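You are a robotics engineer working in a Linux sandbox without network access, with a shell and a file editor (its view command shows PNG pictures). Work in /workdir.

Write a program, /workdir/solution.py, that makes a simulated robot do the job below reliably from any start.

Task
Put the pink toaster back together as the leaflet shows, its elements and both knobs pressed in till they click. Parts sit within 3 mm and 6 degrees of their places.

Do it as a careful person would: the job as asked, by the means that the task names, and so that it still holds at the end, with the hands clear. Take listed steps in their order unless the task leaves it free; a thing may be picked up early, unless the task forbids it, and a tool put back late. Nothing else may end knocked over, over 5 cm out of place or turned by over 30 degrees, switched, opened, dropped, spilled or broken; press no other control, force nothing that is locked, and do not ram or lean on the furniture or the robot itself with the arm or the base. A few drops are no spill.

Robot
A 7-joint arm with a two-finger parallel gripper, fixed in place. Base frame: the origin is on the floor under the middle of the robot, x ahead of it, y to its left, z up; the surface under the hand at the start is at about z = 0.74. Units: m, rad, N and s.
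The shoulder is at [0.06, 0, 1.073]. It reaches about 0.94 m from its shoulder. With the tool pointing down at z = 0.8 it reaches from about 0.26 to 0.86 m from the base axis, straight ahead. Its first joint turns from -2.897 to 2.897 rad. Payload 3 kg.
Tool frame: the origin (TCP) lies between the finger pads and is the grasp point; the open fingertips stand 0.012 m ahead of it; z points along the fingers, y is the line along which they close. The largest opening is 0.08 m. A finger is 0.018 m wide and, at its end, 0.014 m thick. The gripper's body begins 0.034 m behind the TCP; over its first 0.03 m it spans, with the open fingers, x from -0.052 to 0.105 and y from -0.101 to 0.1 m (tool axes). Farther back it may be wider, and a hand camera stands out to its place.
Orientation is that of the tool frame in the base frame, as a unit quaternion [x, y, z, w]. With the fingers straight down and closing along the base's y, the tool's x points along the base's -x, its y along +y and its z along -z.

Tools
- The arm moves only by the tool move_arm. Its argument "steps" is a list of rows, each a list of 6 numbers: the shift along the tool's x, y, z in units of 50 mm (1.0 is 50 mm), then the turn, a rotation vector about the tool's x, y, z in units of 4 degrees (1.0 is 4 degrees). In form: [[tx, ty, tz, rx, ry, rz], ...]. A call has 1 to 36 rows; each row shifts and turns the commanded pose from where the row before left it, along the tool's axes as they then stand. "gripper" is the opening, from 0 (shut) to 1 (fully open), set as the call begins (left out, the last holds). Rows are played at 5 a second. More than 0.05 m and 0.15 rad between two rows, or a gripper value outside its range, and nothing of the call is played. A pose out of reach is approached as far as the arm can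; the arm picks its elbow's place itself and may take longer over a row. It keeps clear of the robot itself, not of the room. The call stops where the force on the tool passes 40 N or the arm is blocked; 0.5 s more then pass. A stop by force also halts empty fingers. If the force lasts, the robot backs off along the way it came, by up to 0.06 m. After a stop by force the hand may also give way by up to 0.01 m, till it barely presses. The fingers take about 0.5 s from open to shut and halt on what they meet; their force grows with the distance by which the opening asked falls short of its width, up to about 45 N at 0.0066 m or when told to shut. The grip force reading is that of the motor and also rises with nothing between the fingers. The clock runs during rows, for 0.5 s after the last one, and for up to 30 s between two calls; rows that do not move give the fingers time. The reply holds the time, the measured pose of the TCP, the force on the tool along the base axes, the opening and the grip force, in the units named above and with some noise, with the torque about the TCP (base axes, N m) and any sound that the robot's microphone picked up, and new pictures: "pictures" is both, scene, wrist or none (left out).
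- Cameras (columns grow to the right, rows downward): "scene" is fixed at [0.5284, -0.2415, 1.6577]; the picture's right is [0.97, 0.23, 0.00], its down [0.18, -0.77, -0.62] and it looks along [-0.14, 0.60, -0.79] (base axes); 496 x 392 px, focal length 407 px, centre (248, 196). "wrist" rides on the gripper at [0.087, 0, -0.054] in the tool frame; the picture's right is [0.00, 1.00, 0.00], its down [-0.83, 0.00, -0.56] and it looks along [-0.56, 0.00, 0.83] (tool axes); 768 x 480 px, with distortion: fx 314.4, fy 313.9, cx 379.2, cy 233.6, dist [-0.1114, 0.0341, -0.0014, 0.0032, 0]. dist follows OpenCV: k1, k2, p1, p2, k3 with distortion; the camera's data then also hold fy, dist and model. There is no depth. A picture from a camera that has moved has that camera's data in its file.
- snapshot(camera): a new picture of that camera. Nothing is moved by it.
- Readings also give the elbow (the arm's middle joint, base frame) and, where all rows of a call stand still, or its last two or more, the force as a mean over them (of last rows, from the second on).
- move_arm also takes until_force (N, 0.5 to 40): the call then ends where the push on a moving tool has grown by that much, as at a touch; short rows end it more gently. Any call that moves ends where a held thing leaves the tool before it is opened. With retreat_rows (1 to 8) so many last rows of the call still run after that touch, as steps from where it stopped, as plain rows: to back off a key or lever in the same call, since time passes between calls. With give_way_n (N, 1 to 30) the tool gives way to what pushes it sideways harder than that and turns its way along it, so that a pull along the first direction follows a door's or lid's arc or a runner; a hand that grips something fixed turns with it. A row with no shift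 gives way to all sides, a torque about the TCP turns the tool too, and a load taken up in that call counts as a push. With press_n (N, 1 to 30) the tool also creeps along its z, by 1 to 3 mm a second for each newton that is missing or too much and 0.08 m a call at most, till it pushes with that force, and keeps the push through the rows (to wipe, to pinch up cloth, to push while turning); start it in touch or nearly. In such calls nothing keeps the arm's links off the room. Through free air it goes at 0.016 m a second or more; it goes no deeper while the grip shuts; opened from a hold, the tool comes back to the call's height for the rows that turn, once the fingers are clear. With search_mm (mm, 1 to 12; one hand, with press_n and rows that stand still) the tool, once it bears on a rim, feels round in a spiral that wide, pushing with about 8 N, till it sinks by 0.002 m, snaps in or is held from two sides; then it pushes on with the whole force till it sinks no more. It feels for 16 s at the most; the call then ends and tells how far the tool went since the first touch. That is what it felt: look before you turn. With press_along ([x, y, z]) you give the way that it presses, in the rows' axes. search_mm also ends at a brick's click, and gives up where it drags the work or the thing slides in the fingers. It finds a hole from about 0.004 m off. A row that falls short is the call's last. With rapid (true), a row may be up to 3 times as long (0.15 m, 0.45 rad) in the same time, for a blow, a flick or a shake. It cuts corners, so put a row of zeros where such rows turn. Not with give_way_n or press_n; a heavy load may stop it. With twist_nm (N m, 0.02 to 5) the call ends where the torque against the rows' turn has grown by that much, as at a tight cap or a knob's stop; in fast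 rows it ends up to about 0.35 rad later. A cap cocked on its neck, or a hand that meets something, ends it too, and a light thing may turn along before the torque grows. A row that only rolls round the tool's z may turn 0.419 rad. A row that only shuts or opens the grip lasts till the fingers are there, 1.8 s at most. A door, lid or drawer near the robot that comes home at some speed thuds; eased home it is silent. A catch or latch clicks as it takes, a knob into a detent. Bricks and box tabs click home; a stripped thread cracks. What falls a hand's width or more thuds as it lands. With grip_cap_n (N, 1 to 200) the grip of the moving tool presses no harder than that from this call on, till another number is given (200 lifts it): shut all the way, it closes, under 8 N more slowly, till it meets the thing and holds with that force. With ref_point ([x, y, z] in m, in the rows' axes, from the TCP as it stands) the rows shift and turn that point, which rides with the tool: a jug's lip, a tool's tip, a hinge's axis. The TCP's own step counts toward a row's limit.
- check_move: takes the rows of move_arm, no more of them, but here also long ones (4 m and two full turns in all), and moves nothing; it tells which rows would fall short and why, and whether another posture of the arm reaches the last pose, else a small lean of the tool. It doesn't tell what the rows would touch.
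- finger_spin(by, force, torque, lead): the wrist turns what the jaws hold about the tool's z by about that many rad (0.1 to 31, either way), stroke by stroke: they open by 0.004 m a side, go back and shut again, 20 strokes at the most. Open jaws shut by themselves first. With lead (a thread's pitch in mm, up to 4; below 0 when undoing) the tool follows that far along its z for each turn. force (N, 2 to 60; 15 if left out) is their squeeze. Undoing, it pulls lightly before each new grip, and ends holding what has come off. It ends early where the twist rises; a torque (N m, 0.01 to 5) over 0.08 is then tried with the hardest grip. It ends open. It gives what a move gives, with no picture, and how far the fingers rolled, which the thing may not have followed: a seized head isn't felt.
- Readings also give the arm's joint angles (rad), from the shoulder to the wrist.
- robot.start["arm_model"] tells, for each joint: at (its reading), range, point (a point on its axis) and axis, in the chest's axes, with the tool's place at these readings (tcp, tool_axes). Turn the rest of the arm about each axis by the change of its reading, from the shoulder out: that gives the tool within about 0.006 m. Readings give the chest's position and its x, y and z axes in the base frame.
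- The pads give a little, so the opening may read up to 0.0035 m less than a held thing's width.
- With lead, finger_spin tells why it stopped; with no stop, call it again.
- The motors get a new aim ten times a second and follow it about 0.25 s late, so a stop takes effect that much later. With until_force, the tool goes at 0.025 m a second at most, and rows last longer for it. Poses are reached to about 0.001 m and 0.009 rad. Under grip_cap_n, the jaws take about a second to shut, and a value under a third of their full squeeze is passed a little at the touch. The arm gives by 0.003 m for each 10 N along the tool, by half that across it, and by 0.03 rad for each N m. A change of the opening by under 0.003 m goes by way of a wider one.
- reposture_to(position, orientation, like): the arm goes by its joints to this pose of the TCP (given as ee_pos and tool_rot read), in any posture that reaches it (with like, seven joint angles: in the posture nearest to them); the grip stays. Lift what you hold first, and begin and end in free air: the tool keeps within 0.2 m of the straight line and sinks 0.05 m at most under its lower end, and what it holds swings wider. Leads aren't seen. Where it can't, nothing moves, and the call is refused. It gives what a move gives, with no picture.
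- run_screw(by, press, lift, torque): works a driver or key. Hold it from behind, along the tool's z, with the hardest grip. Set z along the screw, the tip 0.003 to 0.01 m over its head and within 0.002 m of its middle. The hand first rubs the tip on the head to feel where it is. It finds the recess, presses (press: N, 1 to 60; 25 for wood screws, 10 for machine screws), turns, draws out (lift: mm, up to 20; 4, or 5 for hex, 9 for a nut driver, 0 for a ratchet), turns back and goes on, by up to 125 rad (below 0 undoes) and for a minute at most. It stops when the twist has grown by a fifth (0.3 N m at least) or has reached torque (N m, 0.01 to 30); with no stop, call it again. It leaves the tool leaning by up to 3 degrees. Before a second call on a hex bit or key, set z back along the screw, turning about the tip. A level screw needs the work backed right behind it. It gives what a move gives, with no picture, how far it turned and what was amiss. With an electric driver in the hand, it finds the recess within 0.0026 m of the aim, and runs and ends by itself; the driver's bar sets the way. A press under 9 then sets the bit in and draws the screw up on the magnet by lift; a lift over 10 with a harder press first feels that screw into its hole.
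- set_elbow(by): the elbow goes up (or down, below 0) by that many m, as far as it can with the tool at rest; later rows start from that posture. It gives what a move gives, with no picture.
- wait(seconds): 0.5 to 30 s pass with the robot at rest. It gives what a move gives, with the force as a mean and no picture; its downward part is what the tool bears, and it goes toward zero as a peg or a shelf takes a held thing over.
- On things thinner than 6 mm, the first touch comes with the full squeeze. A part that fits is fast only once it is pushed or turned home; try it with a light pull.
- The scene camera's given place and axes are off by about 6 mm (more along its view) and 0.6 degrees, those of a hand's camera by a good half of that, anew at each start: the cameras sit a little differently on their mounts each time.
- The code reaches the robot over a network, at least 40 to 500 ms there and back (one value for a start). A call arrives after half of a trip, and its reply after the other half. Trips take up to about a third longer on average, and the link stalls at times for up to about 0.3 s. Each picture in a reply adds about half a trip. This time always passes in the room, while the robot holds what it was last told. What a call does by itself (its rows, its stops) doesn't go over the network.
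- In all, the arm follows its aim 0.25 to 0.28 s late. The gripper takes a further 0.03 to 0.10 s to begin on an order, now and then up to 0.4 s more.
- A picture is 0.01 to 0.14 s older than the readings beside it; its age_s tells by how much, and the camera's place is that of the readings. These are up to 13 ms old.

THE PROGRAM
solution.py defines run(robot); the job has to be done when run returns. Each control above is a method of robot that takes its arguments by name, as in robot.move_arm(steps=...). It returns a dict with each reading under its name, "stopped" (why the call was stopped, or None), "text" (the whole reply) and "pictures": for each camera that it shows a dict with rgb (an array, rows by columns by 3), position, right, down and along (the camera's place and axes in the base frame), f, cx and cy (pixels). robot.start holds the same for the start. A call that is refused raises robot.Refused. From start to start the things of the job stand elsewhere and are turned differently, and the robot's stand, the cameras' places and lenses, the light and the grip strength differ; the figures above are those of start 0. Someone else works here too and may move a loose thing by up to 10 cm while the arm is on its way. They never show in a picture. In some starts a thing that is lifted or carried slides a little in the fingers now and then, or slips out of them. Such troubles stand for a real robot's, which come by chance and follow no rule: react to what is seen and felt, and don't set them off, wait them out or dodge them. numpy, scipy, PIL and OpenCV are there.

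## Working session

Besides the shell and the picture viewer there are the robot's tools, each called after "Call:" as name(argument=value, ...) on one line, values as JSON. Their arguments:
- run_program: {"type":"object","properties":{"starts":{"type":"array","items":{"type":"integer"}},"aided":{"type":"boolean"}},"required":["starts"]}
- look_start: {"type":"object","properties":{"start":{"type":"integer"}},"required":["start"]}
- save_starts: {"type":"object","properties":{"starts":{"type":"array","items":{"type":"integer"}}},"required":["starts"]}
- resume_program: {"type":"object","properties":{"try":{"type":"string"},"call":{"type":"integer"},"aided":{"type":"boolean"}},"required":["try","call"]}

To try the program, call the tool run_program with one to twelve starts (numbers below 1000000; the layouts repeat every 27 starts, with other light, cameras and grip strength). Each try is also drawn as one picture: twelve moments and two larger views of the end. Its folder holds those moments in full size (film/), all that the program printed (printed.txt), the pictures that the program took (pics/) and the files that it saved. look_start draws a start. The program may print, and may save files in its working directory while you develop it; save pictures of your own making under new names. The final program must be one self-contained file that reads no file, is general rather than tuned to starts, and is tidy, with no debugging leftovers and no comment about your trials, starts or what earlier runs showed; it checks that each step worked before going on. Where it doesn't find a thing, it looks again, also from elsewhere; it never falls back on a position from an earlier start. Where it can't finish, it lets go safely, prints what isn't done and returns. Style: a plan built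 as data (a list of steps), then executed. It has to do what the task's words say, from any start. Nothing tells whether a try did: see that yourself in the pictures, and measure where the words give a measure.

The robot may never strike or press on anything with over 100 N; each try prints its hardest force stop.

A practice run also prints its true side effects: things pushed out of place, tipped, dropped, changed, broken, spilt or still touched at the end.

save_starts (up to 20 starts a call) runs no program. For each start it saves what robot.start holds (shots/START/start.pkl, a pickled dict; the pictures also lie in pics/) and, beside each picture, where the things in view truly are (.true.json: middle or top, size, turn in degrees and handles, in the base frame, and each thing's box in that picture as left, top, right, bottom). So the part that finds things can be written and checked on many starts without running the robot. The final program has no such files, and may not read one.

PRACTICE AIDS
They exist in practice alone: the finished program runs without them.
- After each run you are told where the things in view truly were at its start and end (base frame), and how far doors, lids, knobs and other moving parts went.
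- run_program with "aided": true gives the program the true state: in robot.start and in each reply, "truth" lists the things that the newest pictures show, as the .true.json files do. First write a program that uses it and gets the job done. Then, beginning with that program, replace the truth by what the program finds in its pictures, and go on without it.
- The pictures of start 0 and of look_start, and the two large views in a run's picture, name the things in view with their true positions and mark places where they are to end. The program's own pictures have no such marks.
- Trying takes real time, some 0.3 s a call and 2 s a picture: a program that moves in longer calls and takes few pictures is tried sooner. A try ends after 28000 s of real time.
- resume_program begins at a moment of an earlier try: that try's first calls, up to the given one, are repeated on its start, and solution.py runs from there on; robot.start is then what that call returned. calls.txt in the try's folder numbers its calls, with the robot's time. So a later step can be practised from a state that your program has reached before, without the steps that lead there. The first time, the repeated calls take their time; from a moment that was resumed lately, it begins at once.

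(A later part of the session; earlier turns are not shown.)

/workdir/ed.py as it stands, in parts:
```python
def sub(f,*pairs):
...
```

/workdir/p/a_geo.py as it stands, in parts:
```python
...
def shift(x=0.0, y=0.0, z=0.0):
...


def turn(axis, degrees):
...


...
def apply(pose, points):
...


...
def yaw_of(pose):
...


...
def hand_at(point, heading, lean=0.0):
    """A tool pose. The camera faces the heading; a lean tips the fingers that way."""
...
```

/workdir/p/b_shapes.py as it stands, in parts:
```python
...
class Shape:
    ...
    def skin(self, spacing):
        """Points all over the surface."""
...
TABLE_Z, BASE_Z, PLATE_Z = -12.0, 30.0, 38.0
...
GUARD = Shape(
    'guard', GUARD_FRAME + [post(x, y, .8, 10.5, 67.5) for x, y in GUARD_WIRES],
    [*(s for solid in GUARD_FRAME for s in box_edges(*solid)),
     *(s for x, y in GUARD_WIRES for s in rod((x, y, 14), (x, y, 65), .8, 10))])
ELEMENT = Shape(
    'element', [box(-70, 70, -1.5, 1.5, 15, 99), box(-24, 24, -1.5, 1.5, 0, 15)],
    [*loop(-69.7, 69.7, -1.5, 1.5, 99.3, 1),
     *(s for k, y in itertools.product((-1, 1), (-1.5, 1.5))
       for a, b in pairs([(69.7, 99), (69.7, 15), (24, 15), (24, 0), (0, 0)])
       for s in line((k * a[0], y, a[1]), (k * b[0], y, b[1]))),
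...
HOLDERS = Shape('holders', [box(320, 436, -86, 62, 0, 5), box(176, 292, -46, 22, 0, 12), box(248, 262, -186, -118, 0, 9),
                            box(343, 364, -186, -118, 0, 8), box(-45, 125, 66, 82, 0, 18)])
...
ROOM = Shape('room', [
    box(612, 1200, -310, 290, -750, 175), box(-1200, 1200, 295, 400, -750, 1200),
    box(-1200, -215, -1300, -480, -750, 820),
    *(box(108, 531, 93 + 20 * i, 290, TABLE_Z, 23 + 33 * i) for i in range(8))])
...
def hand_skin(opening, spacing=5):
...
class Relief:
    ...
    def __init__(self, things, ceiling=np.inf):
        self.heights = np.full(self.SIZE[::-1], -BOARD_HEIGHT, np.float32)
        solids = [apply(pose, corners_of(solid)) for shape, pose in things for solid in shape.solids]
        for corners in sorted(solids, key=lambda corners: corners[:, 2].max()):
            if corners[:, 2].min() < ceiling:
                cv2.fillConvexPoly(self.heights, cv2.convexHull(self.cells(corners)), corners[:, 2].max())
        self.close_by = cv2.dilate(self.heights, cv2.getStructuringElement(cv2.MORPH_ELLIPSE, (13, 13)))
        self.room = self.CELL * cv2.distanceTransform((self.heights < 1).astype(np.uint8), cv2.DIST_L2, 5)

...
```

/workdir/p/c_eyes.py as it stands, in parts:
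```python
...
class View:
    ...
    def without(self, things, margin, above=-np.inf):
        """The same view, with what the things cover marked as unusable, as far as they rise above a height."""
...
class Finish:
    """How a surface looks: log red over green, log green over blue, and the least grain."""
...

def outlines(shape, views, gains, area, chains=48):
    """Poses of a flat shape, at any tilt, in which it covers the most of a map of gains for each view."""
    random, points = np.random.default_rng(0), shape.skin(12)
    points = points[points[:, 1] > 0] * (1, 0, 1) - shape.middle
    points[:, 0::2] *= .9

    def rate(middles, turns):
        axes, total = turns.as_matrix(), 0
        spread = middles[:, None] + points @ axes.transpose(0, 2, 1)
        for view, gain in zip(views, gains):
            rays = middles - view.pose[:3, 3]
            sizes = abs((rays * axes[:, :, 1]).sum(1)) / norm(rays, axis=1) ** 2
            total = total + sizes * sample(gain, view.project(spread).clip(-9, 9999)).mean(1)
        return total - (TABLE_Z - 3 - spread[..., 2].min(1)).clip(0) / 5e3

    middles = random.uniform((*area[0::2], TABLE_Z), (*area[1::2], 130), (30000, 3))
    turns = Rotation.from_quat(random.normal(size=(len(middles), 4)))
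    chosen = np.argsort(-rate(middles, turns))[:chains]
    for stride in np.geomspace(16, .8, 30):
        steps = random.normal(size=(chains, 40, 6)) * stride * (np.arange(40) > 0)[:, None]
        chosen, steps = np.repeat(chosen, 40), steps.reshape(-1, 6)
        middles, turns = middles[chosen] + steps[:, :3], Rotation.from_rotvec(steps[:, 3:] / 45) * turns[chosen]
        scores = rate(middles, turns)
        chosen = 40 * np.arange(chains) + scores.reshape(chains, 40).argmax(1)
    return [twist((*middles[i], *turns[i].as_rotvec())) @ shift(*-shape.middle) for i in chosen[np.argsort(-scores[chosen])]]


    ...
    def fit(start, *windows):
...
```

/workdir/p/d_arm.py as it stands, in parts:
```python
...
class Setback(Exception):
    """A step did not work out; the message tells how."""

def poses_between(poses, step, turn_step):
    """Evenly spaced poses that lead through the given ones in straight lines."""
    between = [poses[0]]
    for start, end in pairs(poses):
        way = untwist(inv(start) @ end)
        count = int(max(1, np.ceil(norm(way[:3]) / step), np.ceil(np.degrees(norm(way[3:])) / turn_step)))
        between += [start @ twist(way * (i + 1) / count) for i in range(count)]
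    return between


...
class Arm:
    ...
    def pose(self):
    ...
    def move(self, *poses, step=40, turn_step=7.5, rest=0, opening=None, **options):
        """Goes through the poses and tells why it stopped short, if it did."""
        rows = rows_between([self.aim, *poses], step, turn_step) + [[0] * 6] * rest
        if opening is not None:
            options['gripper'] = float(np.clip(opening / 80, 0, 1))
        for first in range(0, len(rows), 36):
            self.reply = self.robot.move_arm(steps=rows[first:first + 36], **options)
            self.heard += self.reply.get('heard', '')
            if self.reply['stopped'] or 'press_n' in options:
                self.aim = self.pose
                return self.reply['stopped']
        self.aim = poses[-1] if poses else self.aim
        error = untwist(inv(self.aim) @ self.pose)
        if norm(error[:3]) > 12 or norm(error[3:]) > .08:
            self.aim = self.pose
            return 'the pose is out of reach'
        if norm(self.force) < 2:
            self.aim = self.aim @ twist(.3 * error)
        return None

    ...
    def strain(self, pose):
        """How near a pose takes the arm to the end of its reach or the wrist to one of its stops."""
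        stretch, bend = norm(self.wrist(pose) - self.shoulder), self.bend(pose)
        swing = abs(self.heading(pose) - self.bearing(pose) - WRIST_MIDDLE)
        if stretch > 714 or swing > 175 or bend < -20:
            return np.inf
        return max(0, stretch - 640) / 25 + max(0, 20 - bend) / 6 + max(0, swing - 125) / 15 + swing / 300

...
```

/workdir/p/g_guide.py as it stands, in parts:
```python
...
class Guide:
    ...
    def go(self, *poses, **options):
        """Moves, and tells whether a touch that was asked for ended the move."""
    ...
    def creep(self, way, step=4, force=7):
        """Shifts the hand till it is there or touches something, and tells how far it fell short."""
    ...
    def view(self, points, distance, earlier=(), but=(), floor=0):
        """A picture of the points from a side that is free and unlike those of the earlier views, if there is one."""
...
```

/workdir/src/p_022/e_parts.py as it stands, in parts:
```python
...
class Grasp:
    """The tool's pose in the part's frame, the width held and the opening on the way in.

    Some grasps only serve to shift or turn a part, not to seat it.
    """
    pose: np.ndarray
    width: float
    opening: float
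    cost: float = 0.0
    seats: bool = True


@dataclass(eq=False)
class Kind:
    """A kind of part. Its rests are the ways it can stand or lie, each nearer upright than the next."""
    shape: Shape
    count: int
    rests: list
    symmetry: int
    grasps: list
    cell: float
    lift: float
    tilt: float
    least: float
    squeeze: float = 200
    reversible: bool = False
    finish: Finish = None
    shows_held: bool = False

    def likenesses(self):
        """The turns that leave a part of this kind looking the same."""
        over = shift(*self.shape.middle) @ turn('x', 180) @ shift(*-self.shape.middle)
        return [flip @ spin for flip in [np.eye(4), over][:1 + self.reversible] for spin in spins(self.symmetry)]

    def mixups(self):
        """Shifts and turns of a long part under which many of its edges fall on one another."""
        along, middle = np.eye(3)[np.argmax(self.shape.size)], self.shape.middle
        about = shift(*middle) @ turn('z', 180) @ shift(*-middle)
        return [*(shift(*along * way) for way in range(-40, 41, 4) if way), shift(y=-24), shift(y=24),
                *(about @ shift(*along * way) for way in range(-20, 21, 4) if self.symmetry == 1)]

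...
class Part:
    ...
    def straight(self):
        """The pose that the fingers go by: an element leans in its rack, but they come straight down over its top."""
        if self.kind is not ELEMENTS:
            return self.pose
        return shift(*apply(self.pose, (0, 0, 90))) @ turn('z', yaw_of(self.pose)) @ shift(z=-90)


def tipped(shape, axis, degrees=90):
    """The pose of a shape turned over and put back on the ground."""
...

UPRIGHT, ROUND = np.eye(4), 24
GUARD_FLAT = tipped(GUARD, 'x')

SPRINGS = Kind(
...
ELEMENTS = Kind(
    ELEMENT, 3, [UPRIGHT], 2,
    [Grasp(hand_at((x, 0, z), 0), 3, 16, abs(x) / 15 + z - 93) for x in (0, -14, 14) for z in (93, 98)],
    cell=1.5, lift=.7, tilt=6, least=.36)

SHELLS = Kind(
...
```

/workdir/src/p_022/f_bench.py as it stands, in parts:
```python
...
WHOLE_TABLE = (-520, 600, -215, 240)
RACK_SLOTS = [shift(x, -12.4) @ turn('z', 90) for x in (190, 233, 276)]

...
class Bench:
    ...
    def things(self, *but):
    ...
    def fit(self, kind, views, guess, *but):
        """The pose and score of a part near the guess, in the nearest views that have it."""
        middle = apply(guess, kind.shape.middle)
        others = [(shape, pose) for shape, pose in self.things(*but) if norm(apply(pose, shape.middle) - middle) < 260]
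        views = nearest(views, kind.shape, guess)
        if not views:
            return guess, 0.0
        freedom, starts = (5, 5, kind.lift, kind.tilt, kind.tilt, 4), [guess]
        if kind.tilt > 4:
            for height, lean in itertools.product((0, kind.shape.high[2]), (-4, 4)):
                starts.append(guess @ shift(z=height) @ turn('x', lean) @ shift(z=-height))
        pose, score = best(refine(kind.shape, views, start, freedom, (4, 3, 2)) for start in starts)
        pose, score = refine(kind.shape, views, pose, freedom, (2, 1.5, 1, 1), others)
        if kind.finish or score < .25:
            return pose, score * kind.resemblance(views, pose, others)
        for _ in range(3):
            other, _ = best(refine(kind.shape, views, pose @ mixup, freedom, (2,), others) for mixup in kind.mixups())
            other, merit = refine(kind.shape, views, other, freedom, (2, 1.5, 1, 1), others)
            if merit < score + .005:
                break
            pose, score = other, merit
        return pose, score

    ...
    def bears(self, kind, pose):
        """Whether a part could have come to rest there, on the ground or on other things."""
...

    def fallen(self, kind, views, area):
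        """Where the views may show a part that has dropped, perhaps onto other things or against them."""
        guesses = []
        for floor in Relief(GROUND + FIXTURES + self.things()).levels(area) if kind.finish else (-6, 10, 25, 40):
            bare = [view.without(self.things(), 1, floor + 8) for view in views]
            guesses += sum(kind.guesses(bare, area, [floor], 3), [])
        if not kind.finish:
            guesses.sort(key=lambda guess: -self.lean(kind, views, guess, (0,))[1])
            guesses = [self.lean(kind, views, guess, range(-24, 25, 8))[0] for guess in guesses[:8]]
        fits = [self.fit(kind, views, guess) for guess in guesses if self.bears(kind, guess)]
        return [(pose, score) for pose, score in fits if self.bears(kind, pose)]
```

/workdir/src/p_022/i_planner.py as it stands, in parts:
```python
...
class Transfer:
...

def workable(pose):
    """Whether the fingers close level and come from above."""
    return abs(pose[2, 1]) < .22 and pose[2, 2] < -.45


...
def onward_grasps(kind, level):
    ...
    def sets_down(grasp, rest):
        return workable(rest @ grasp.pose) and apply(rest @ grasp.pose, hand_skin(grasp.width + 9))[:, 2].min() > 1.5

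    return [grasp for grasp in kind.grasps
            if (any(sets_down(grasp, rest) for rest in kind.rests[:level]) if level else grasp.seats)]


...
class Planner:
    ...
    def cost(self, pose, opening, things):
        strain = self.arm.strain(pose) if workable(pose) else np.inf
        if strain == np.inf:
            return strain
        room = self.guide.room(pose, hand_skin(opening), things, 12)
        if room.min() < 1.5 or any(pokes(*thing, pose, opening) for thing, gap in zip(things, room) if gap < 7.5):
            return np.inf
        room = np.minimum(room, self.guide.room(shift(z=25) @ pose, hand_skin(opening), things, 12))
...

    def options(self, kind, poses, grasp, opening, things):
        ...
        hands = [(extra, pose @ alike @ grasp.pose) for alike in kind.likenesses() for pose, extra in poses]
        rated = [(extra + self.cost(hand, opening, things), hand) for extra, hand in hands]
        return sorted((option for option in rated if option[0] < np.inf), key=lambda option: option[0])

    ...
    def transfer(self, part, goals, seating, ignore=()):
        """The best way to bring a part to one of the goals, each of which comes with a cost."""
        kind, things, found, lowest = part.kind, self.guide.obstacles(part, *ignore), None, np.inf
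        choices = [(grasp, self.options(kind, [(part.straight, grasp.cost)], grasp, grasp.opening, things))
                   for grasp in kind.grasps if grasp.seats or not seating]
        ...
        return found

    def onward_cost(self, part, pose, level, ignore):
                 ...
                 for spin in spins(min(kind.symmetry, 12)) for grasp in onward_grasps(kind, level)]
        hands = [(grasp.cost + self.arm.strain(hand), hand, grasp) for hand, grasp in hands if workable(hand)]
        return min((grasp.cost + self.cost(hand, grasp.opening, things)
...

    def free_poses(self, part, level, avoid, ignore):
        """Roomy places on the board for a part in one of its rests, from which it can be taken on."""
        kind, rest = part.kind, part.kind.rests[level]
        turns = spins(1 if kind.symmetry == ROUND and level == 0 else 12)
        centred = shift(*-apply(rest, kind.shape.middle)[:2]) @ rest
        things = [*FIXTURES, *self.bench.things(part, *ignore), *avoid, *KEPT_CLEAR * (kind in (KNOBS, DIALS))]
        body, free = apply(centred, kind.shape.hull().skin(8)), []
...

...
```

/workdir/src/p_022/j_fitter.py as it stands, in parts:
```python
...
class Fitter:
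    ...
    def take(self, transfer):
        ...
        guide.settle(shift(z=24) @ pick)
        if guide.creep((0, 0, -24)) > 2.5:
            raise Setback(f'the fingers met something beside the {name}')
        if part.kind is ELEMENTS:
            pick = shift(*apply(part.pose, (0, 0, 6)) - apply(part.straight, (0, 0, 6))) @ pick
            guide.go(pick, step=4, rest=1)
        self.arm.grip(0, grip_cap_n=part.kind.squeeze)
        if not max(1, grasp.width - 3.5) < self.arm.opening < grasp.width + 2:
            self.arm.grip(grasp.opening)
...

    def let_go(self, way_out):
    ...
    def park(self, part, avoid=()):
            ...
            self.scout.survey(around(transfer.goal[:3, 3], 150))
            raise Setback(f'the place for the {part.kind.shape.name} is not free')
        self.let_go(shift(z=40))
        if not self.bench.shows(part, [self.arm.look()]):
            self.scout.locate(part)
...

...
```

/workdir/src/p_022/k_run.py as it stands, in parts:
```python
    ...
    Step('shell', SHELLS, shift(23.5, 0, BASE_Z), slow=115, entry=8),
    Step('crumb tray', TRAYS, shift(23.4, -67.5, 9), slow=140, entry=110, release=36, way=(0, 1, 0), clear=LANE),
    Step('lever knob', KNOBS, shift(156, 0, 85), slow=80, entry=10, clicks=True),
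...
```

View /workdir/v/a.png

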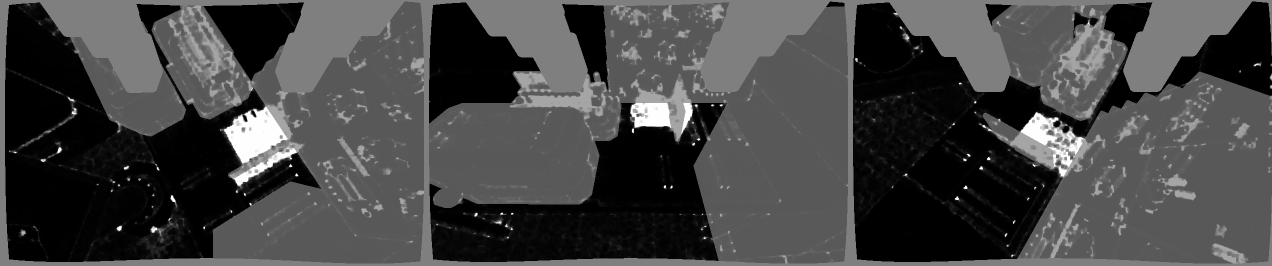

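```bash
cd /workdir && python - <<'E'
from ed import *
sub('p/c_eyes.py',("area, chains=48):","area, chains=32):"),("shape.skin(12)\n    points = points[points[:, 1] > 0]","shape.skin(16)\n    points = points[points[:, 1] > 0]"),("(30000, 3)","(20000, 3)"))
sub('p/e_parts.py',
("""    Some grasps only serve to shift or turn a part, not to seat it.
""","""    Some grasps only serve to shift or turn a part, not to seat it. For a flat one, the fingertips feel for the ground.
"""),
("""    seats: bool = True

""","""    seats: bool = True
    flat: bool = False

"""),
('''    """A kind of part. Its rests are the ways it can stand or lie, each nearer upright than the next."""
''','''    """A kind of part. Its rests are the ways it can stand or lie, each nearer upright than the next.

    One that cannot stand by itself has props, which are poses in which it leans on the toaster.
    """
'''),
("""    shows_held: bool = False
""","""    shows_held: bool = False
    props: tuple = ()
"""),
("""        about = shift(*middle) @ turn('z', 180) @ shift(*-middle)
        return [*(shift(*along * way) for way in range(-40, 41, 4) if way), shift(y=-24), shift(y=24),
""","""        about, over = (shift(*middle) @ turn(axis, 180) @ shift(*-middle) for axis in 'zy')
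        if self.shape is ELEMENT:
            return [flip @ shift(x, 0, z) for flip in (np.eye(4), over @ shift(z=-2.6))
                    for x, z in itertools.product((-12, -6, 0, 6, 12), (-14, -7, 0, 7, 14))]
        return [*(shift(*along * way) for way in range(-40, 41, 4) if way), shift(y=-24), shift(y=24),
"""),
("""        \"\"\"The pose that the fingers go by: an element leans in its rack, but they come straight down over its top.\"\"\"
        if self.kind is not ELEMENTS:
            return self.pose
        return shift(*apply(self.pose, (0, 0, 90))) @ turn('z', yaw_of(self.pose)) @ shift(z=-90)
""","""        \"\"\"The pose that the fingers go by: they come straight down over the top of an element that leans.\"\"\"
        lean = np.degrees(np.arctan2(self.pose[2, 1], self.pose[2, 2]))
        if self.kind is not ELEMENTS or abs(lean) > 33:
            return self.pose
        return self.pose @ shift(z=90) @ turn('x', -lean) @ shift(z=-90)
"""),
("""UPRIGHT, ROUND = np.eye(4), 24
GUARD_FLAT = tipped(GUARD, 'x')
""","""def tab_grasp(heading, slope):
    \"\"\"A pinch across the tab of an element that lies flat, with the fingers sloping toward the tab's end.\"\"\"
    tip = apply(turn('x', slope), (0, -9, -12.4))
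    corner = np.array((0, 37 + 3.5 * np.tan(np.radians(slope)), 3.5))
    return Grasp(inv(ELEMENT_FLAT) @ hand_at(corner - tip, heading, slope if heading == 90 else -slope),
                 48, 60, slope / 30, seats=False, flat=True)


UPRIGHT, ROUND = np.eye(4), 24
GUARD_FLAT, ELEMENT_FLAT = tipped(GUARD, 'x'), tipped(ELEMENT, 'x')
"""),
("""    ELEMENT, 3, [UPRIGHT], 2,
    [Grasp(hand_at((x, 0, z), 0), 3, 16, abs(x) / 15 + z - 93) for x in (0, -14, 14) for z in (93, 98)],
    cell=1.5, lift=.7, tilt=6, least=.36)
""","""    ELEMENT, 3, [UPRIGHT, ELEMENT_FLAT], 2,
    [*(Grasp(hand_at((x, 0, z), 0), 3, 16, abs(x) / 15 + z - 93) for x in (0, -14, 14) for z in (93, 98)),
     *(tab_grasp(*way) for way in ((270, 45), (270, 25), (270, 0), (90, 0), (90, 25)))],
    cell=1.5, lift=1.5, tilt=6, least=.34,
    props=(shift(11.7, -50, PLATE_Z) @ turn('x', -10.5), shift(11.7, -61, BASE_Z) @ turn('x', -17)))
"""))
sub('p/f_bench.py',
("RACK_SLOTS = [shift(x, -12.4) @ turn('z', 90) for x in (190, 233, 276)]","RACK_SLOTS = [shift(x, -12.4) @ turn('z', 90) for x in (193.5, 236.5, 279.5)]\nMICA = Finish(.33, .44, .075)"),
("(0, kind.shape.high[2]), (-4, 4)):","(0, kind.shape.high[2]), (-7.5, -4, 4, 7.5)):"),
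("""    def fallen(self, kind, views, area):""",'''    def stray_mica(self, view):
        """A map that is high where the view shows an element's speckle, above all off the things that are known."""
        likeness = MICA.likeness(cv2.GaussianBlur(view.image, (0, 0), 2), cv2.erode(view.grain, np.ones((5, 5))))
        return (2 * likeness - 1) * (.3 * view.usable + .7 * view.without([(ROOM, UPRIGHT), *self.things()], 3).usable)

    def fallen(self, kind, views, area):'''),
("""        guesses = []
        for floor in""","""        if kind is ELEMENTS:
            guesses = outlines(ELEMENT, views, [self.stray_mica(view) for view in views], area)
            guesses = [pose for pose, _ in sorted((self.lean(kind, views, guess, (0,)) for guess in guesses), key=lambda fit: -fit[1])]
            return [fit for fit in (self.fit(kind, views, guess) for guess in guesses[:4]) if self.bears(kind, fit[0])]
        guesses = []
        for floor in"""),
("""        others = [(shape, pose) for shape, pose in self.things(*but) if norm(apply(pose, shape.middle) - middle) < 260]
""","""        others = [(shape, pose) for shape, pose in self.things(*but) if norm(apply(pose, shape.middle) - middle) < 260]
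        others += [(HOLDERS, UPRIGHT)] * (kind is ELEMENTS)
"""))
sub('p/i_planner.py',
('''def workable(pose):
    """Whether the fingers close level and come from above."""
    return abs(pose[2, 1]) < .22 and pose[2, 2] < -.45
''','''def workable(pose, kind):
    """Whether the fingers come from above and close about level; a round part always has a level way."""
    return abs(pose[2, 1]) < (.22 if kind.symmetry == ROUND else .5) and pose[2, 2] < -.45
'''),
("""        return workable(rest @ grasp.pose) and apply(rest @ grasp.pose, hand_skin(grasp.width + 9))[:, 2].min() > 1.5

    return [grasp for grasp in kind.grasps
            if (any(sets_down(grasp, rest) for rest in kind.rests[:level]) if level else grasp.seats)]
""","""        return workable(rest @ grasp.pose, kind) and apply(rest @ grasp.pose, hand_skin(grasp.width + 9))[:, 2].min() > 1.5

    better = kind.props or kind.rests[:level]
    return [grasp for grasp in kind.grasps if grasp.seats != bool(level and kind.props) or not kind.props
            if (any(sets_down(grasp, rest) for rest in better) if level else grasp.seats)]
"""),
("""        strain = self.arm.strain(pose) if workable(pose) else np.inf
""","""        strain = self.arm.strain(pose)
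"""),
("hand) for extra, hand in hands]","hand) for extra, hand in hands if workable(hand, kind)]"),
("if workable(hand)]","if workable(hand, kind)]"),
("[(part.straight, grasp.cost)]","[(part.straight if grasp.seats else part.pose, grasp.cost)]"),
("""        kind, rest = part.kind, part.kind.rests[level]
""","""        kind, rest = part.kind, part.kind.rests[level]
        if kind.props and level == 0:
            return [(pose, 0) for pose in kind.props if norm(apply(pose, kind.shape.middle) - part.middle) > 25]
"""))
sub('p/i_planner.py',("""    return [grasp for grasp in kind.grasps if grasp.seats != bool(level and kind.props) or not kind.props
            if (any(sets_down(grasp, rest) for rest in better) if level else grasp.seats)]""","""    return [grasp for grasp in kind.grasps if (any(sets_down(grasp, rest) for rest in better) if level else grasp.seats)]"""))
sub('p/j_fitter.py',
("""        if guide.creep((0, 0, -24)) > 2.5:
            raise Setback(f'the fingers met something beside the {name}')
        if part.kind is ELEMENTS:
""","""        if guide.creep((0, 0, -24)) > 2.5:
            raise Setback(f'the fingers met something beside the {name}')
        if grasp.flat:
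            guide.creep((0, 0, -6), step=1)
            guide.go(self.arm.pose, rest=1)
        elif part.kind is ELEMENTS:
"""),
("""            raise Setback(f'the place for the {part.kind.shape.name} is not free')
        self.let_go(shift(z=40))
""","""            raise Setback(f'the place for the {part.kind.shape.name} is not free')
        self.let_go(shift(*-40 * self.arm.pose[:3, 2]) if transfer.grasp.flat else shift(z=40))
"""))
# reach
sub('p/k_run.py',("slow=140, entry=110","slow=120, entry=110"))
sub('p/b_shapes.py',("(13, 13)","(11, 11)"))
sub('p/d_arm.py',("""def poses_between(""",'''class OutOfReach(Setback):
    """The arm did not get as far as it was told to."""


def poses_between('''),
("                return self.reply['stopped']\n","                return self.reply['stopped']\n"),
("return 'the pose is out of reach'","raise OutOfReach('the arm does not reach that far')"),
("if stretch > 714 or","if not 212 < stretch < 714 or"),
("return max(0, stretch - 640) / 25 +","return max(0, stretch - 640, 4 * (240 - stretch)) / 25 +"))
E
grep -n "arm.move(\|self.move(" p/*.py | cut -c1-170
```

```text
p/d_arm.py:83:        self.move(rest=3, opening=opening, **options)
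p/g_guide.py:76:        stopped = self.arm.move(*poses, **options)
p/h_scout.py:26:                self.arm.move(above, *self.arm.sweep(above, hand_at((*aside, 1100), 0)), rest=2)
p/j_fitter.py:73:        self.arm.move(self.arm.pose, rest=1)
p/j_fitter.py:243:        self.arm.move(shift(z=50) @ self.arm.pose, step=10)
p/j_fitter.py:271:            self.arm.move(shift(z=-self.guide.held.middle[2]) @ self.arm.aim, step=4, until_force=7)
p/j_fitter.py:273:        self.arm.move(shift(z=max(0, 260 - self.arm.aim[2, 3])) @ self.arm.aim, step=15, rest=2)
```

```bash
cd /workdir && ls p d && wc -l p/*.py && cat build.sh && cat p/d_arm.py
```

```text
d:
drop.py
spy.py
x1.py
x2.py
x3.py

p:
a_geo.py
b_shapes.py
c_eyes.py
d_arm.py
e_parts.py
f_bench.py
g_guide.py
h_scout.py
i_planner.py
j_fitter.py
k_run.py
   78 p/a_geo.py
  260 p/b_shapes.py
  309 p/c_eyes.py
  166 p/d_arm.py
  182 p/e_parts.py
  122 p/f_bench.py
  133 p/g_guide.py
  164 p/h_scout.py
  130 p/i_planner.py
  273 p/j_fitter.py
   30 p/k_run.py
 1847 total
#!/bin/sh
cd /workdir; cat p/*.py "$@" > solution.py


# ------------------------------------------------------------------ moving

SHOULDER = (60, 0, 1073)
WRIST_MIDDLE = 45
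UPPER_ARM, LOWER_ARM, FOREARM_RADIUS = 326.6, 392.8, 58


class Setback(Exception):
    """A step did not work out; the message tells how."""


class OutOfReach(Setback):
    """The arm did not get as far as it was told to."""


def poses_between(poses, step, turn_step):
    """Evenly spaced poses that lead through the given ones in straight lines."""
    between = [poses[0]]
    for start, end in pairs(poses):
        way = untwist(inv(start) @ end)
        count = int(max(1, np.ceil(norm(way[:3]) / step), np.ceil(np.degrees(norm(way[3:])) / turn_step)))
        between += [start @ twist(way * (i + 1) / count) for i in range(count)]
    return between


def rows_between(poses, step, turn_step):
    poses = poses_between(poses, step, turn_step)
    units = np.r_[[50] * 3, np.radians([4] * 3)]
    return [(untwist(inv(start) @ end) / units).tolist() for start, end in pairs(poses)]


class Arm:
    """The robot's controls, in the working frame. The aim is the commanded pose."""

    def __init__(self, robot):
        self.robot, self.reply = robot, robot.start
        self.frame, self.mount, self.shoulder = np.eye(4), np.eye(4), np.array(SHOULDER, float)
        self.aim = self.pose
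        self.lens = inv(self.pose) @ camera_pose(robot.start['pictures']['wrist'])
        self.heard = ''

    @property
    def pose(self):
        pose = shift(*np.multiply(self.reply['ee_pos'], 1e3))
        pose[:3, :3] = Rotation.from_quat(self.reply['tool_rot']).as_matrix()
        return inv(self.frame) @ pose

    @property
    def opening(self):
        return self.reply['gripper_width'] * 1e3

    @property
    def force(self):
        return np.array(self.reply.get('mean force', self.reply['contact_force'])) @ self.frame[:3, :3]

    def work_in(self, frame):
        self.aim = inv(frame) @ self.frame @ self.aim
        self.frame, self.shoulder = frame, apply(inv(frame), SHOULDER)

    def move(self, *poses, step=40, turn_step=7.5, rest=0, opening=None, **options):
        """Goes through the poses and tells why it stopped short, if it did."""
        rows = rows_between([self.aim, *poses], step, turn_step) + [[0] * 6] * rest
        if opening is not None:
            options['gripper'] = float(np.clip(opening / 80, 0, 1))
        for first in range(0, len(rows), 36):
            self.reply = self.robot.move_arm(steps=rows[first:first + 36], **options)
            self.heard += self.reply.get('heard', '')
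            if self.reply['stopped'] or 'press_n' in options:
                self.aim = self.pose
                return self.reply['stopped']
        self.aim = poses[-1] if poses else self.aim
        error = untwist(inv(self.aim) @ self.pose)
        if norm(error[:3]) > 12 or norm(error[3:]) > .08:
            self.aim = self.pose
            raise OutOfReach('the arm does not reach that far')
        if norm(self.force) < 2:
            self.aim = self.aim @ twist(.3 * error)
        return None

    def grip(self, opening, **options):
        self.move(rest=3, opening=opening, **options)

    def reaches(self, *poses):
        rows = rows_between([self.aim, *poses], 1000, 90)
        return not self.robot.check_move(steps=rows).get('would fall short')

    def look(self):
        picture = self.robot.snapshot(camera='wrist')['pictures']['wrist']
        view = View(picture, inv(self.frame) @ camera_pose(picture) @ self.mount)
        return view.without([(fingers(round(self.opening)), self.pose)], 7)

    def wrist(self, pose):
        return apply(pose, (*88 * unit(apply(inv(pose), self.shoulder)[:2]), -207))

    def forearm(self, pose):
        """Points along the middle of the forearm, from the wrist on, as low as it may come."""
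        wrist = self.wrist(pose)
        return wrist + np.arange(0, 310, 50)[:, None] * unit(self.shoulder - wrist)

    def bend(self, pose):
        """How far the tool is bent down from the line of the forearm, with the elbow up."""
        reach = self.wrist(pose) - self.shoulder
        stretch = norm(reach)
        inner = np.arccos(np.clip((LOWER_ARM ** 2 + stretch ** 2 - UPPER_ARM ** 2) / (2 * LOWER_ARM * stretch), -1, 1))
        tool = np.arctan2(-pose[2, 2], pose[:2, 2] @ unit(reach[:2]))
        return np.degrees(tool - inner + np.arcsin(reach[2] / stretch)) - 12

    def lift_elbow(self):
        """Brings the elbow back up if it has sunk to one side."""
        elbow = apply(inv(self.frame), np.multiply(self.reply['elbow'], 1e3))
        across = unit(np.cross(self.wrist(self.pose) - self.shoulder, (0, 0, 1)))
        if abs((elbow - self.shoulder) @ across) > 60 and self.bend(self.pose) > 15:
            self.reply = self.robot.set_elbow(by=.3)

    def is_wound(self):
        """Whether the upper arm or the forearm has rolled over."""
        return np.abs(self.reply['joint angles'])[[2, 4]].max() > 1.7

    def unwind(self):
        """Brings the tool, which points down with the camera outward, back to where it is with the elbow up."""
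        x, y, _ = self.reply['ee_pos']
        self.reply = self.robot.reposture_to(position=self.reply['ee_pos'], orientation=self.reply['tool_rot'],
                                             like=[float(np.arctan2(y, x)), 0, 0, 2, 0, 1.1, 0])
        self.aim = self.pose

    def drawn_in(self, pose):
        """The pose, moved toward the shoulder as far as it takes to bring it within easy reach."""
        reach = self.wrist(pose) - self.shoulder
        excess = norm(reach[:2]) - np.sqrt(max(0, 700 ** 2 - reach[2] ** 2))
        return shift(*-max(0, excess) * unit(reach[:2])) @ pose

    def bearing(self, pose):
        """The direction from the shoulder to the tool."""
        return np.degrees(np.arctan2(*(pose[:3, 3] - self.shoulder)[1::-1]))

    def heading(self, pose):
        """Where the camera faces, counted so that the wrist's stop lies at both ends of the scale."""
        middle = self.bearing(pose) + WRIST_MIDDLE
        return middle + wrap(np.degrees(np.arctan2(-pose[0, 1], pose[1, 1])) - middle)

    def strain(self, pose):
        """How near a pose takes the arm to the end of its reach or the wrist to one of its stops."""
        stretch, bend = norm(self.wrist(pose) - self.shoulder), self.bend(pose)
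        swing = abs(self.heading(pose) - self.bearing(pose) - WRIST_MIDDLE)
        if not 212 < stretch < 714 or swing > 175 or bend < -20:
            return np.inf
        return max(0, stretch - 640, 4 * (240 - stretch)) / 25 + max(0, 20 - bend) / 6 + max(0, swing - 125) / 15 + swing / 300

    def sweep(self, start, end):
        """Poses from start to end that turn the wrist the way it can go."""
        def posture(pose):
            bearing, heading = self.bearing(pose), self.heading(pose)
            tilt = untwist(turn('z', -bearing) @ pose @ inv(hand_at((0, 0, 0), heading - bearing)))[3:]
            return np.r_[bearing, heading - bearing, pose[:3, 3], tilt]

        first, last = posture(start), posture(end)
        return [shift(*p[2:5]) @ turn('z', p[0]) @ twist((0, 0, 0, *p[5:])) @ hand_at((0, 0, 0), p[1])
                for p in np.linspace(first, last, 2 + int(abs(last - first)[:2].max() // 45))[1:]]

    def facing(self, target, distance, heading, elevation):
        """The tool pose from which the camera looks down at the target."""
        pose = hand_at((0, 0, 0), heading, 56 - elevation)
        camera = pose @ self.lens
        return shift(*(target - camera[:3, 3] - distance * camera[:3, 2])) @ pose
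```

```bash
cd /workdir && cat p/g_guide.py p/h_scout.py
```

```text
# ------------------------------------------------------ finding a safe way

TRAVEL_HEIGHT, CARRY_HEIGHT = 140, 45


class Guide:
    """Leads the hand, and the part that it holds, clear of everything on the bench."""

    def __init__(self, arm, bench):
        self.arm, self.bench = arm, bench
        self.held, self.hold, self.barred = None, None, []

    def obstacles(self, *but):
        return GROUND + FIXTURES + self.barred + self.bench.things(self.held, *but)

    def room(self, pose, body, things, most):
        """How near each thing comes to the body, which rides with the tool, or to the forearm."""
        forearm = gaps(self.arm.forearm(pose), things, most + FOREARM_RADIUS).min(1) - FOREARM_RADIUS
        return np.minimum(gaps(apply(pose, body), things, most).min(1), forearm)

    def body(self):
        """Points on the hand and on what it holds."""
        if not self.held:
            return hand_skin(80, 10)
        return np.vstack([hand_skin(self.arm.opening, 10), apply(self.hold, self.held.kind.shape.skin(15))])

    def is_clear(self, poses, margin):
        body, things = self.body(), self.obstacles()
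        return all(self.room(pose, body, things, margin + 1).min() > margin for pose in poses_between(poses, 30, 15))

    def path(self, goal):
        """Up, across and down to the goal."""
        start, body = self.arm.aim, self.body()
        for floor in range(0 if norm((goal - start)[:2, 3]) < 50 else TRAVEL_HEIGHT, 360, 20):
            first, last = (shift(z=max(0, floor - apply(pose, body)[:, 2].min())) @ pose for pose in (start, goal))
            across = [self.arm.drawn_in(pose) for pose in (first, *self.arm.sweep(first, last))]
            if self.is_clear(across, 15):
                break
        return [*across, goal]

    def skim(self, corners, relief):
        """A way along the corners that keeps the held part low, and how risky it is should the part fall."""
        poses = [pose for start, end in pairs(corners) for pose in self.arm.sweep(start, end)]
        poses, body = poses_between([corners[0], *poses], 35, 7.5), self.body()
        load, levels = apply(self.hold, self.held.kind.shape.skin(15)), []
        for pose in poses:
            points = apply(pose, body)
            floors = np.maximum(relief.close_by[relief.at(points)] + 16, CARRY_HEIGHT)
            levels.append(pose[2, 3] + (floors - points[:, 2]).max())
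        way = [self.arm.drawn_in(shift(z=max(levels[max(0, i - 1):i + 2]) - pose[2, 3]) @ pose) for i, pose in enumerate(poses)]
        loads = (apply(pose, load) for pose in way)
        falls = [points[:, 2].min() - np.percentile(relief.heights[relief.at(points)], 25) for points in loads]
        return way, (np.clip(falls, 60, 200) - 52).sum()

    def low_path(self, goal):
        """A way to carry the held part low, straight or along the front of the board, if there is one."""
        start, relief = self.arm.aim, Relief(self.obstacles())
        routes = [[start, goal]]
        for y, turned in itertools.product({-125, -150, min(-150, goal[1, 3])}, range(4)):
            bends = [shift(x - pose[0, 3], y - pose[1, 3]) @ pose
                     for x, pose in zip((start[0, 3], start[0, 3], goal[0, 3]), [start] * (3 - turned) + [goal] * turned)]
            routes.append([start, *bends, goal])
        for way, _ in sorted((self.skim(route, relief) for route in routes), key=lambda option: option[1]):
            way = [max(way[0], start, key=lambda pose: pose[2, 3]), *way[1:-1], max(way[-1], goal, key=lambda pose: pose[2, 3])]
            if max(map(self.arm.strain, way)) < np.inf and self.is_clear(way[1:-1] or way, 10):
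                return [*way, goal]
        return None

    def reaches(self, goal):
        return self.arm.reaches(*self.path(goal))

    def go(self, *poses, **options):
        """Moves, and tells whether a touch that was asked for ended the move."""
        stopped = self.arm.move(*poses, **options)
        if self.held:
            self.held.pose = self.arm.pose @ self.hold
            if self.arm.opening < 1 or 'left the tool' in (stopped or ''):
                raise Setback(f'the {self.held.kind.shape.name} slipped out of the fingers')
        if stopped and not {'until_force', 'press_n'} & set(options):
            raise Setback(f'the arm stopped: {stopped}')
        return bool(stopped)

    def travel(self, goal, **options):
        self.go(*(self.held and self.low_path(goal) or self.path(goal)), rest=2, **options)
        self.arm.lift_elbow()

    def unwind(self):
        """Takes the empty hand up to free air and gives the arm its plain posture again, if it has lost it."""
        if self.arm.is_wound():
            bearing = self.arm.bearing(UPRIGHT)
            self.go(*self.path(hand_at((*(self.arm.shoulder[:2] - 450 * unit(self.arm.shoulder[:2])), 300), bearing)))
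            self.arm.unwind()

    def settle(self, goal, point=(0, 0, 0)):
        """Brings a point of the tool as exactly over its goal as the arm can."""
        self.go(goal, step=10, rest=1)
        for _ in range(4):
            error = (apply(goal, point) - apply(self.arm.pose, point))[:2]
            if norm(error) < .6:
                break
            self.go(shift(*.7 * error) @ self.arm.aim, rest=1)

    def creep(self, way, step=4, force=7):
        """Shifts the hand till it is there or touches something, and tells how far it fell short."""
        goal, left, heard = shift(*way) @ self.arm.aim, np.inf, self.arm.heard
        for _ in range(4):
            touched = self.go(goal, step=step, until_force=force)
            before, left = left, (goal - self.arm.pose)[:3, 3] @ unit(np.array(way, float))
            pushing = -self.arm.force @ unit(np.array(way, float)) > force
            if not touched or pushing or before - left < 1.5 or self.arm.heard != heard:
                break
        return left

    def view(self, points, distance, earlier=(), but=(), floor=0):
        """A picture of the points from a side that is free and unlike those of the earlier views, if there is one."""
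        self.unwind()
        target, heading, options = points.mean(0), self.arm.heading(self.arm.aim), []
        for side, elevation, far in itertools.product(range(0, 360, 30), (105, 80, 65, 50, 35), (1, 1.35, 1.8)):
            pose = self.arm.facing(target, min(far * distance, 400), side, elevation)
            cost = self.arm.strain(pose) + abs(wrap(side - heading)) / 120 + abs(75 - elevation) / 20 + 4 * (far - 1)
            if cost < np.inf and pose[2, 3] > floor:
                eye = (pose @ self.arm.lens)[:3, 3]
                alike = sum(max(0, 1 - angle(eye - target, view.pose[:3, 3] - target) / 35) for view in earlier)
                options.append((cost + 10 * hidden(points, eye, self.bench.things(*but)).mean() + 6 * alike, pose))
        clear = (pose for _, pose in sorted(options, key=lambda option: option[0])
                 if self.room(pose, hand_skin(80, 10), self.obstacles(), 21).min() > 20)
        for pose in itertools.islice(clear, 8):
            if self.reaches(pose):
                self.travel(pose, opening=80)
                return [self.arm.look()]
        return []


# ------------------------------------------------------------ finding parts

BASE_VIEWS = [(15, 0, 250, 90, 85), (-130, 20, 225, 90, 65), (160, 20, 225, 90, 65),
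              (15, 0, 260, 40, 35), (0, -90, 225, 180, 72), (0, 50, 225, 195, 52)]


class Scout:
    """Keeps the bench up to date from pictures."""

    def __init__(self, guide):
        self.guide, self.arm, self.bench = guide, guide.arm, guide.bench

    def sight_base(self):
        """The base's rough pose from the scene camera, with the arm moved out of the way if need be."""
        picture = self.arm.robot.start['pictures']['scene']
        for aside in ((330, 0), (250, -250), (250, 250), None):
            view = View(picture, camera_pose(picture))
            guesses = search(BASE, [view], shift(z=BOARD_HEIGHT), (-400, 1000, -700, 900), 360, 3.5, 5, barred=())
            pose, score = best(refine(BASE, [view], guess, (20, 20, 3, 1, 1, 5), (4, 3, 3)) for guess in guesses)
            if score > .38:
                return shift(*pose[:2, 3], BOARD_HEIGHT) @ turn('z', yaw_of(pose))
            if aside:
                above = shift(z=max(0, 1100 - self.arm.aim[2, 3])) @ self.arm.aim
                self.arm.move(above, *self.arm.sweep(above, hand_at((*aside, 1100), 0)), rest=2)
                picture = self.arm.robot.snapshot(camera='scene')['pictures']['scene']
        raise Setback('the base is not to be seen')

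    def find_base(self):
        """Makes the base's frame the working frame, and learns how the hand camera sits."""
        self.arm.work_in(self.sight_base())
        views, poses, guess = [], [], UPRIGHT
        for x, y, distance, heading, elevation in BASE_VIEWS:
            goal = self.arm.facing(apply(guess, (x, y, PLATE_Z)), distance, heading, elevation)
            if not self.guide.reaches(goal):
                continue
            self.guide.travel(goal, opening=80)
            view = self.arm.look()
            guesses = search(BASE, [view], UPRIGHT, around(guess[:2, 3], 60), keep=2)
            pose, score = best(refine(BASE, [view], pose, (10, 10, 10, 1, 1, 2)) for pose in guesses)
            if score > .5:
                views, poses, guess = views + [view], poses + [pose], shift(*pose[:2, 3])
        if len(views) < 3:
            raise Setback('the base is not where the scene camera shows it')
        base, self.arm.mount, _ = calibrate(views, poses)
        base = shift(*base[:3, 3]) @ turn('z', yaw_of(base))
        self.arm.work_in(self.arm.frame @ base)
        for view in views:
            view.pose = inv(base) @ view.pose
        return views

    def sightlines(self, points, view):
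        """Which of the points a view shows well."""
        eye = view.pose[:3, 3]
        steep = unit(eye - points)[:, 2] > .6
        return view.sees(points) & steep & (norm(eye - points, axis=1) < 420) & ~hidden(points, eye, self.bench.things())

    def cover(self, views, area, height, times):
        """Takes pictures till all of the area that is in reach has been seen so many times at that height."""
        points = np.array(list(itertools.product(np.arange(*area[:2], 25), np.arange(*area[2:], 25), [height])))
        points = points[(norm((points - self.arm.shoulder)[:, :2], axis=1) < 900) & (TABLE.distance(points * (1, 1, 0)) < 15)]
        points = points[gaps(points, [(ROOM, UPRIGHT), *self.bench.things()]).min(0) > 6]
        wanted = times - sum(self.sightlines(points, view) for view in views) + np.zeros(len(points))
        for _ in range(14):
            open_points = points[wanted > 0]
            near = norm(open_points[:, None] - open_points, axis=2) < 90
            if near.sum(1).max(initial=0) < 3:
                break
            group = open_points[near[np.argmax(near.sum(1) - norm(open_points - self.arm.aim[:3, 3], axis=1) / 25)]]
            earlier = [view for view in views if self.sightlines(group, view).mean() > .5]
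            new = self.guide.view(group, 280 - height / 2, earlier, floor=170)
            seen = self.sightlines(points, new[0]) if new else np.zeros(len(points), bool)
            if not (seen & (wanted > 0)).any():
                wanted[(points[:, None] == group).all(2).any(1)] = 0
            views += new
            wanted -= seen

    def survey(self, area=WHOLE_TABLE, views=(), kinds=KINDS):
        """Looks over an area for whatever is missing, then again wherever it could still be hidden."""
        views = list(views)
        self.cover(views, area, 5, 2)
        for again in (False, True):
            for kind in kinds:
                if self.bench.missing(kind) and again:
                    self.cover(views, area, kind.shape.high[2] * .8 - 12, 3)
                if self.bench.missing(kind):
                    by_rest = self.bench.sightings(kind, views, area, 3 + 2 * kind.count)
                    self.collect(kind, [sum(by_rest, [])] if kind.finish else by_rest, self.bench.has_room)
        return views

    def collect(self, kind, groups, plausible):
        """Adds the missing parts of a kind from groups of sightings; doubtful ones get a closer look."""
        doubtful = []
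        for sightings in groups:
            for pose, score in sorted(sightings, key=lambda fit: -fit[1]):
                if score < kind.least + .07:
                    doubtful.append((pose, score))
                elif self.bench.missing(kind) and plausible(kind, pose):
                    self.bench.parts.append(Part(kind, pose))
            if not self.bench.missing(kind):
                return
        for pose, score in sorted(doubtful, key=lambda fit: -fit[1])[:3]:
            if self.bench.missing(kind) and score > kind.least - .1 and plausible(kind, pose):
                self.bench.parts.append(Part(kind, pose))
                self.inspect(self.bench.parts[-1])

    def close_views(self, shape, pose, but):
        views = []
        for _ in range(2):
            views += self.guide.view(apply(pose, shape.skin(30)), 150 + .55 * norm(shape.size), views, but)
        return views

    def inspect(self, part):
        """Measures a loose part from close by; it is struck off the bench if it is not there."""
        kind, views = part.kind, self.close_views(part.kind.shape, part.pose, [part])
        fits = [self.bench.fit(kind, views, part.pose, part)]
        if fits[0][1] < kind.least + .12:
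            fits += sum(self.bench.sightings(kind, views, around(part.middle, 35), 1, part), [])
        pose, score = best(fits)
        if score > kind.least:
            part.pose = pose
        else:
            self.bench.parts.remove(part)
        return score > kind.least

    def seek(self, kind, area):
        """Looks for a missing part in the area, on the ground and on top of other things, then everywhere."""
        missing = self.bench.missing(kind)
        for area in dict.fromkeys((area, WHOLE_TABLE)):
            if self.bench.missing(kind) == missing:
                views = self.survey(area, kinds=[kind])
            if self.bench.missing(kind) == missing:
                self.cover(views, area, 50, 3)
                self.collect(kind, [self.bench.fallen(kind, views, area)], self.bench.bears)

    def follow_base(self, *but):
        """Measures the toaster again, and moves the working frame along if it has been pushed."""
        fitted = [(part.kind.shape, part.pose) for part in self.bench.parts if part.fitted and not part.kind.finish]
        views, fits = self.close_views(BASE, UPRIGHT, [part for part in self.bench.parts if part.fitted]), []
        for shape, pose in [(BASE, UPRIGHT), *fitted]:
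            others = [thing for thing in self.bench.things() if thing[1] is not pose]
            found, score = refine(shape, views, pose, (6, 6, .1, .01, .01, 3), (6, 4, 3, 2, 1.5, 1, 1), others)
            fits.append((found @ inv(pose), score))
        moved, score = best(fits)
        if score > .45 and norm(apply(moved, BASE.skin(60)) - BASE.skin(60), axis=1).max() > 2:
            self.arm.work_in(self.arm.frame @ moved)
            for part in self.bench.loose():
                part.pose = part.pose if part in but else inv(moved) @ part.pose

    def locate(self, part):
        """The part, freshly measured."""
        if not self.inspect(part):
            self.seek(part.kind, around(part.middle, 130))
            raise Setback(f'the {part.kind.shape.name} is not where it was')
        return part

    def verify(self, part):
        """Makes sure from where the hand is, or else from elsewhere, that the part has not been moved."""
        if not self.bench.shows(part, [self.arm.look()]):
            before, here = part.middle, self.arm.aim
            if norm(self.locate(part).middle - before) > 2.5:
                raise Setback(f'the {part.kind.shape.name} has been moved')
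            self.guide.travel(here)
```

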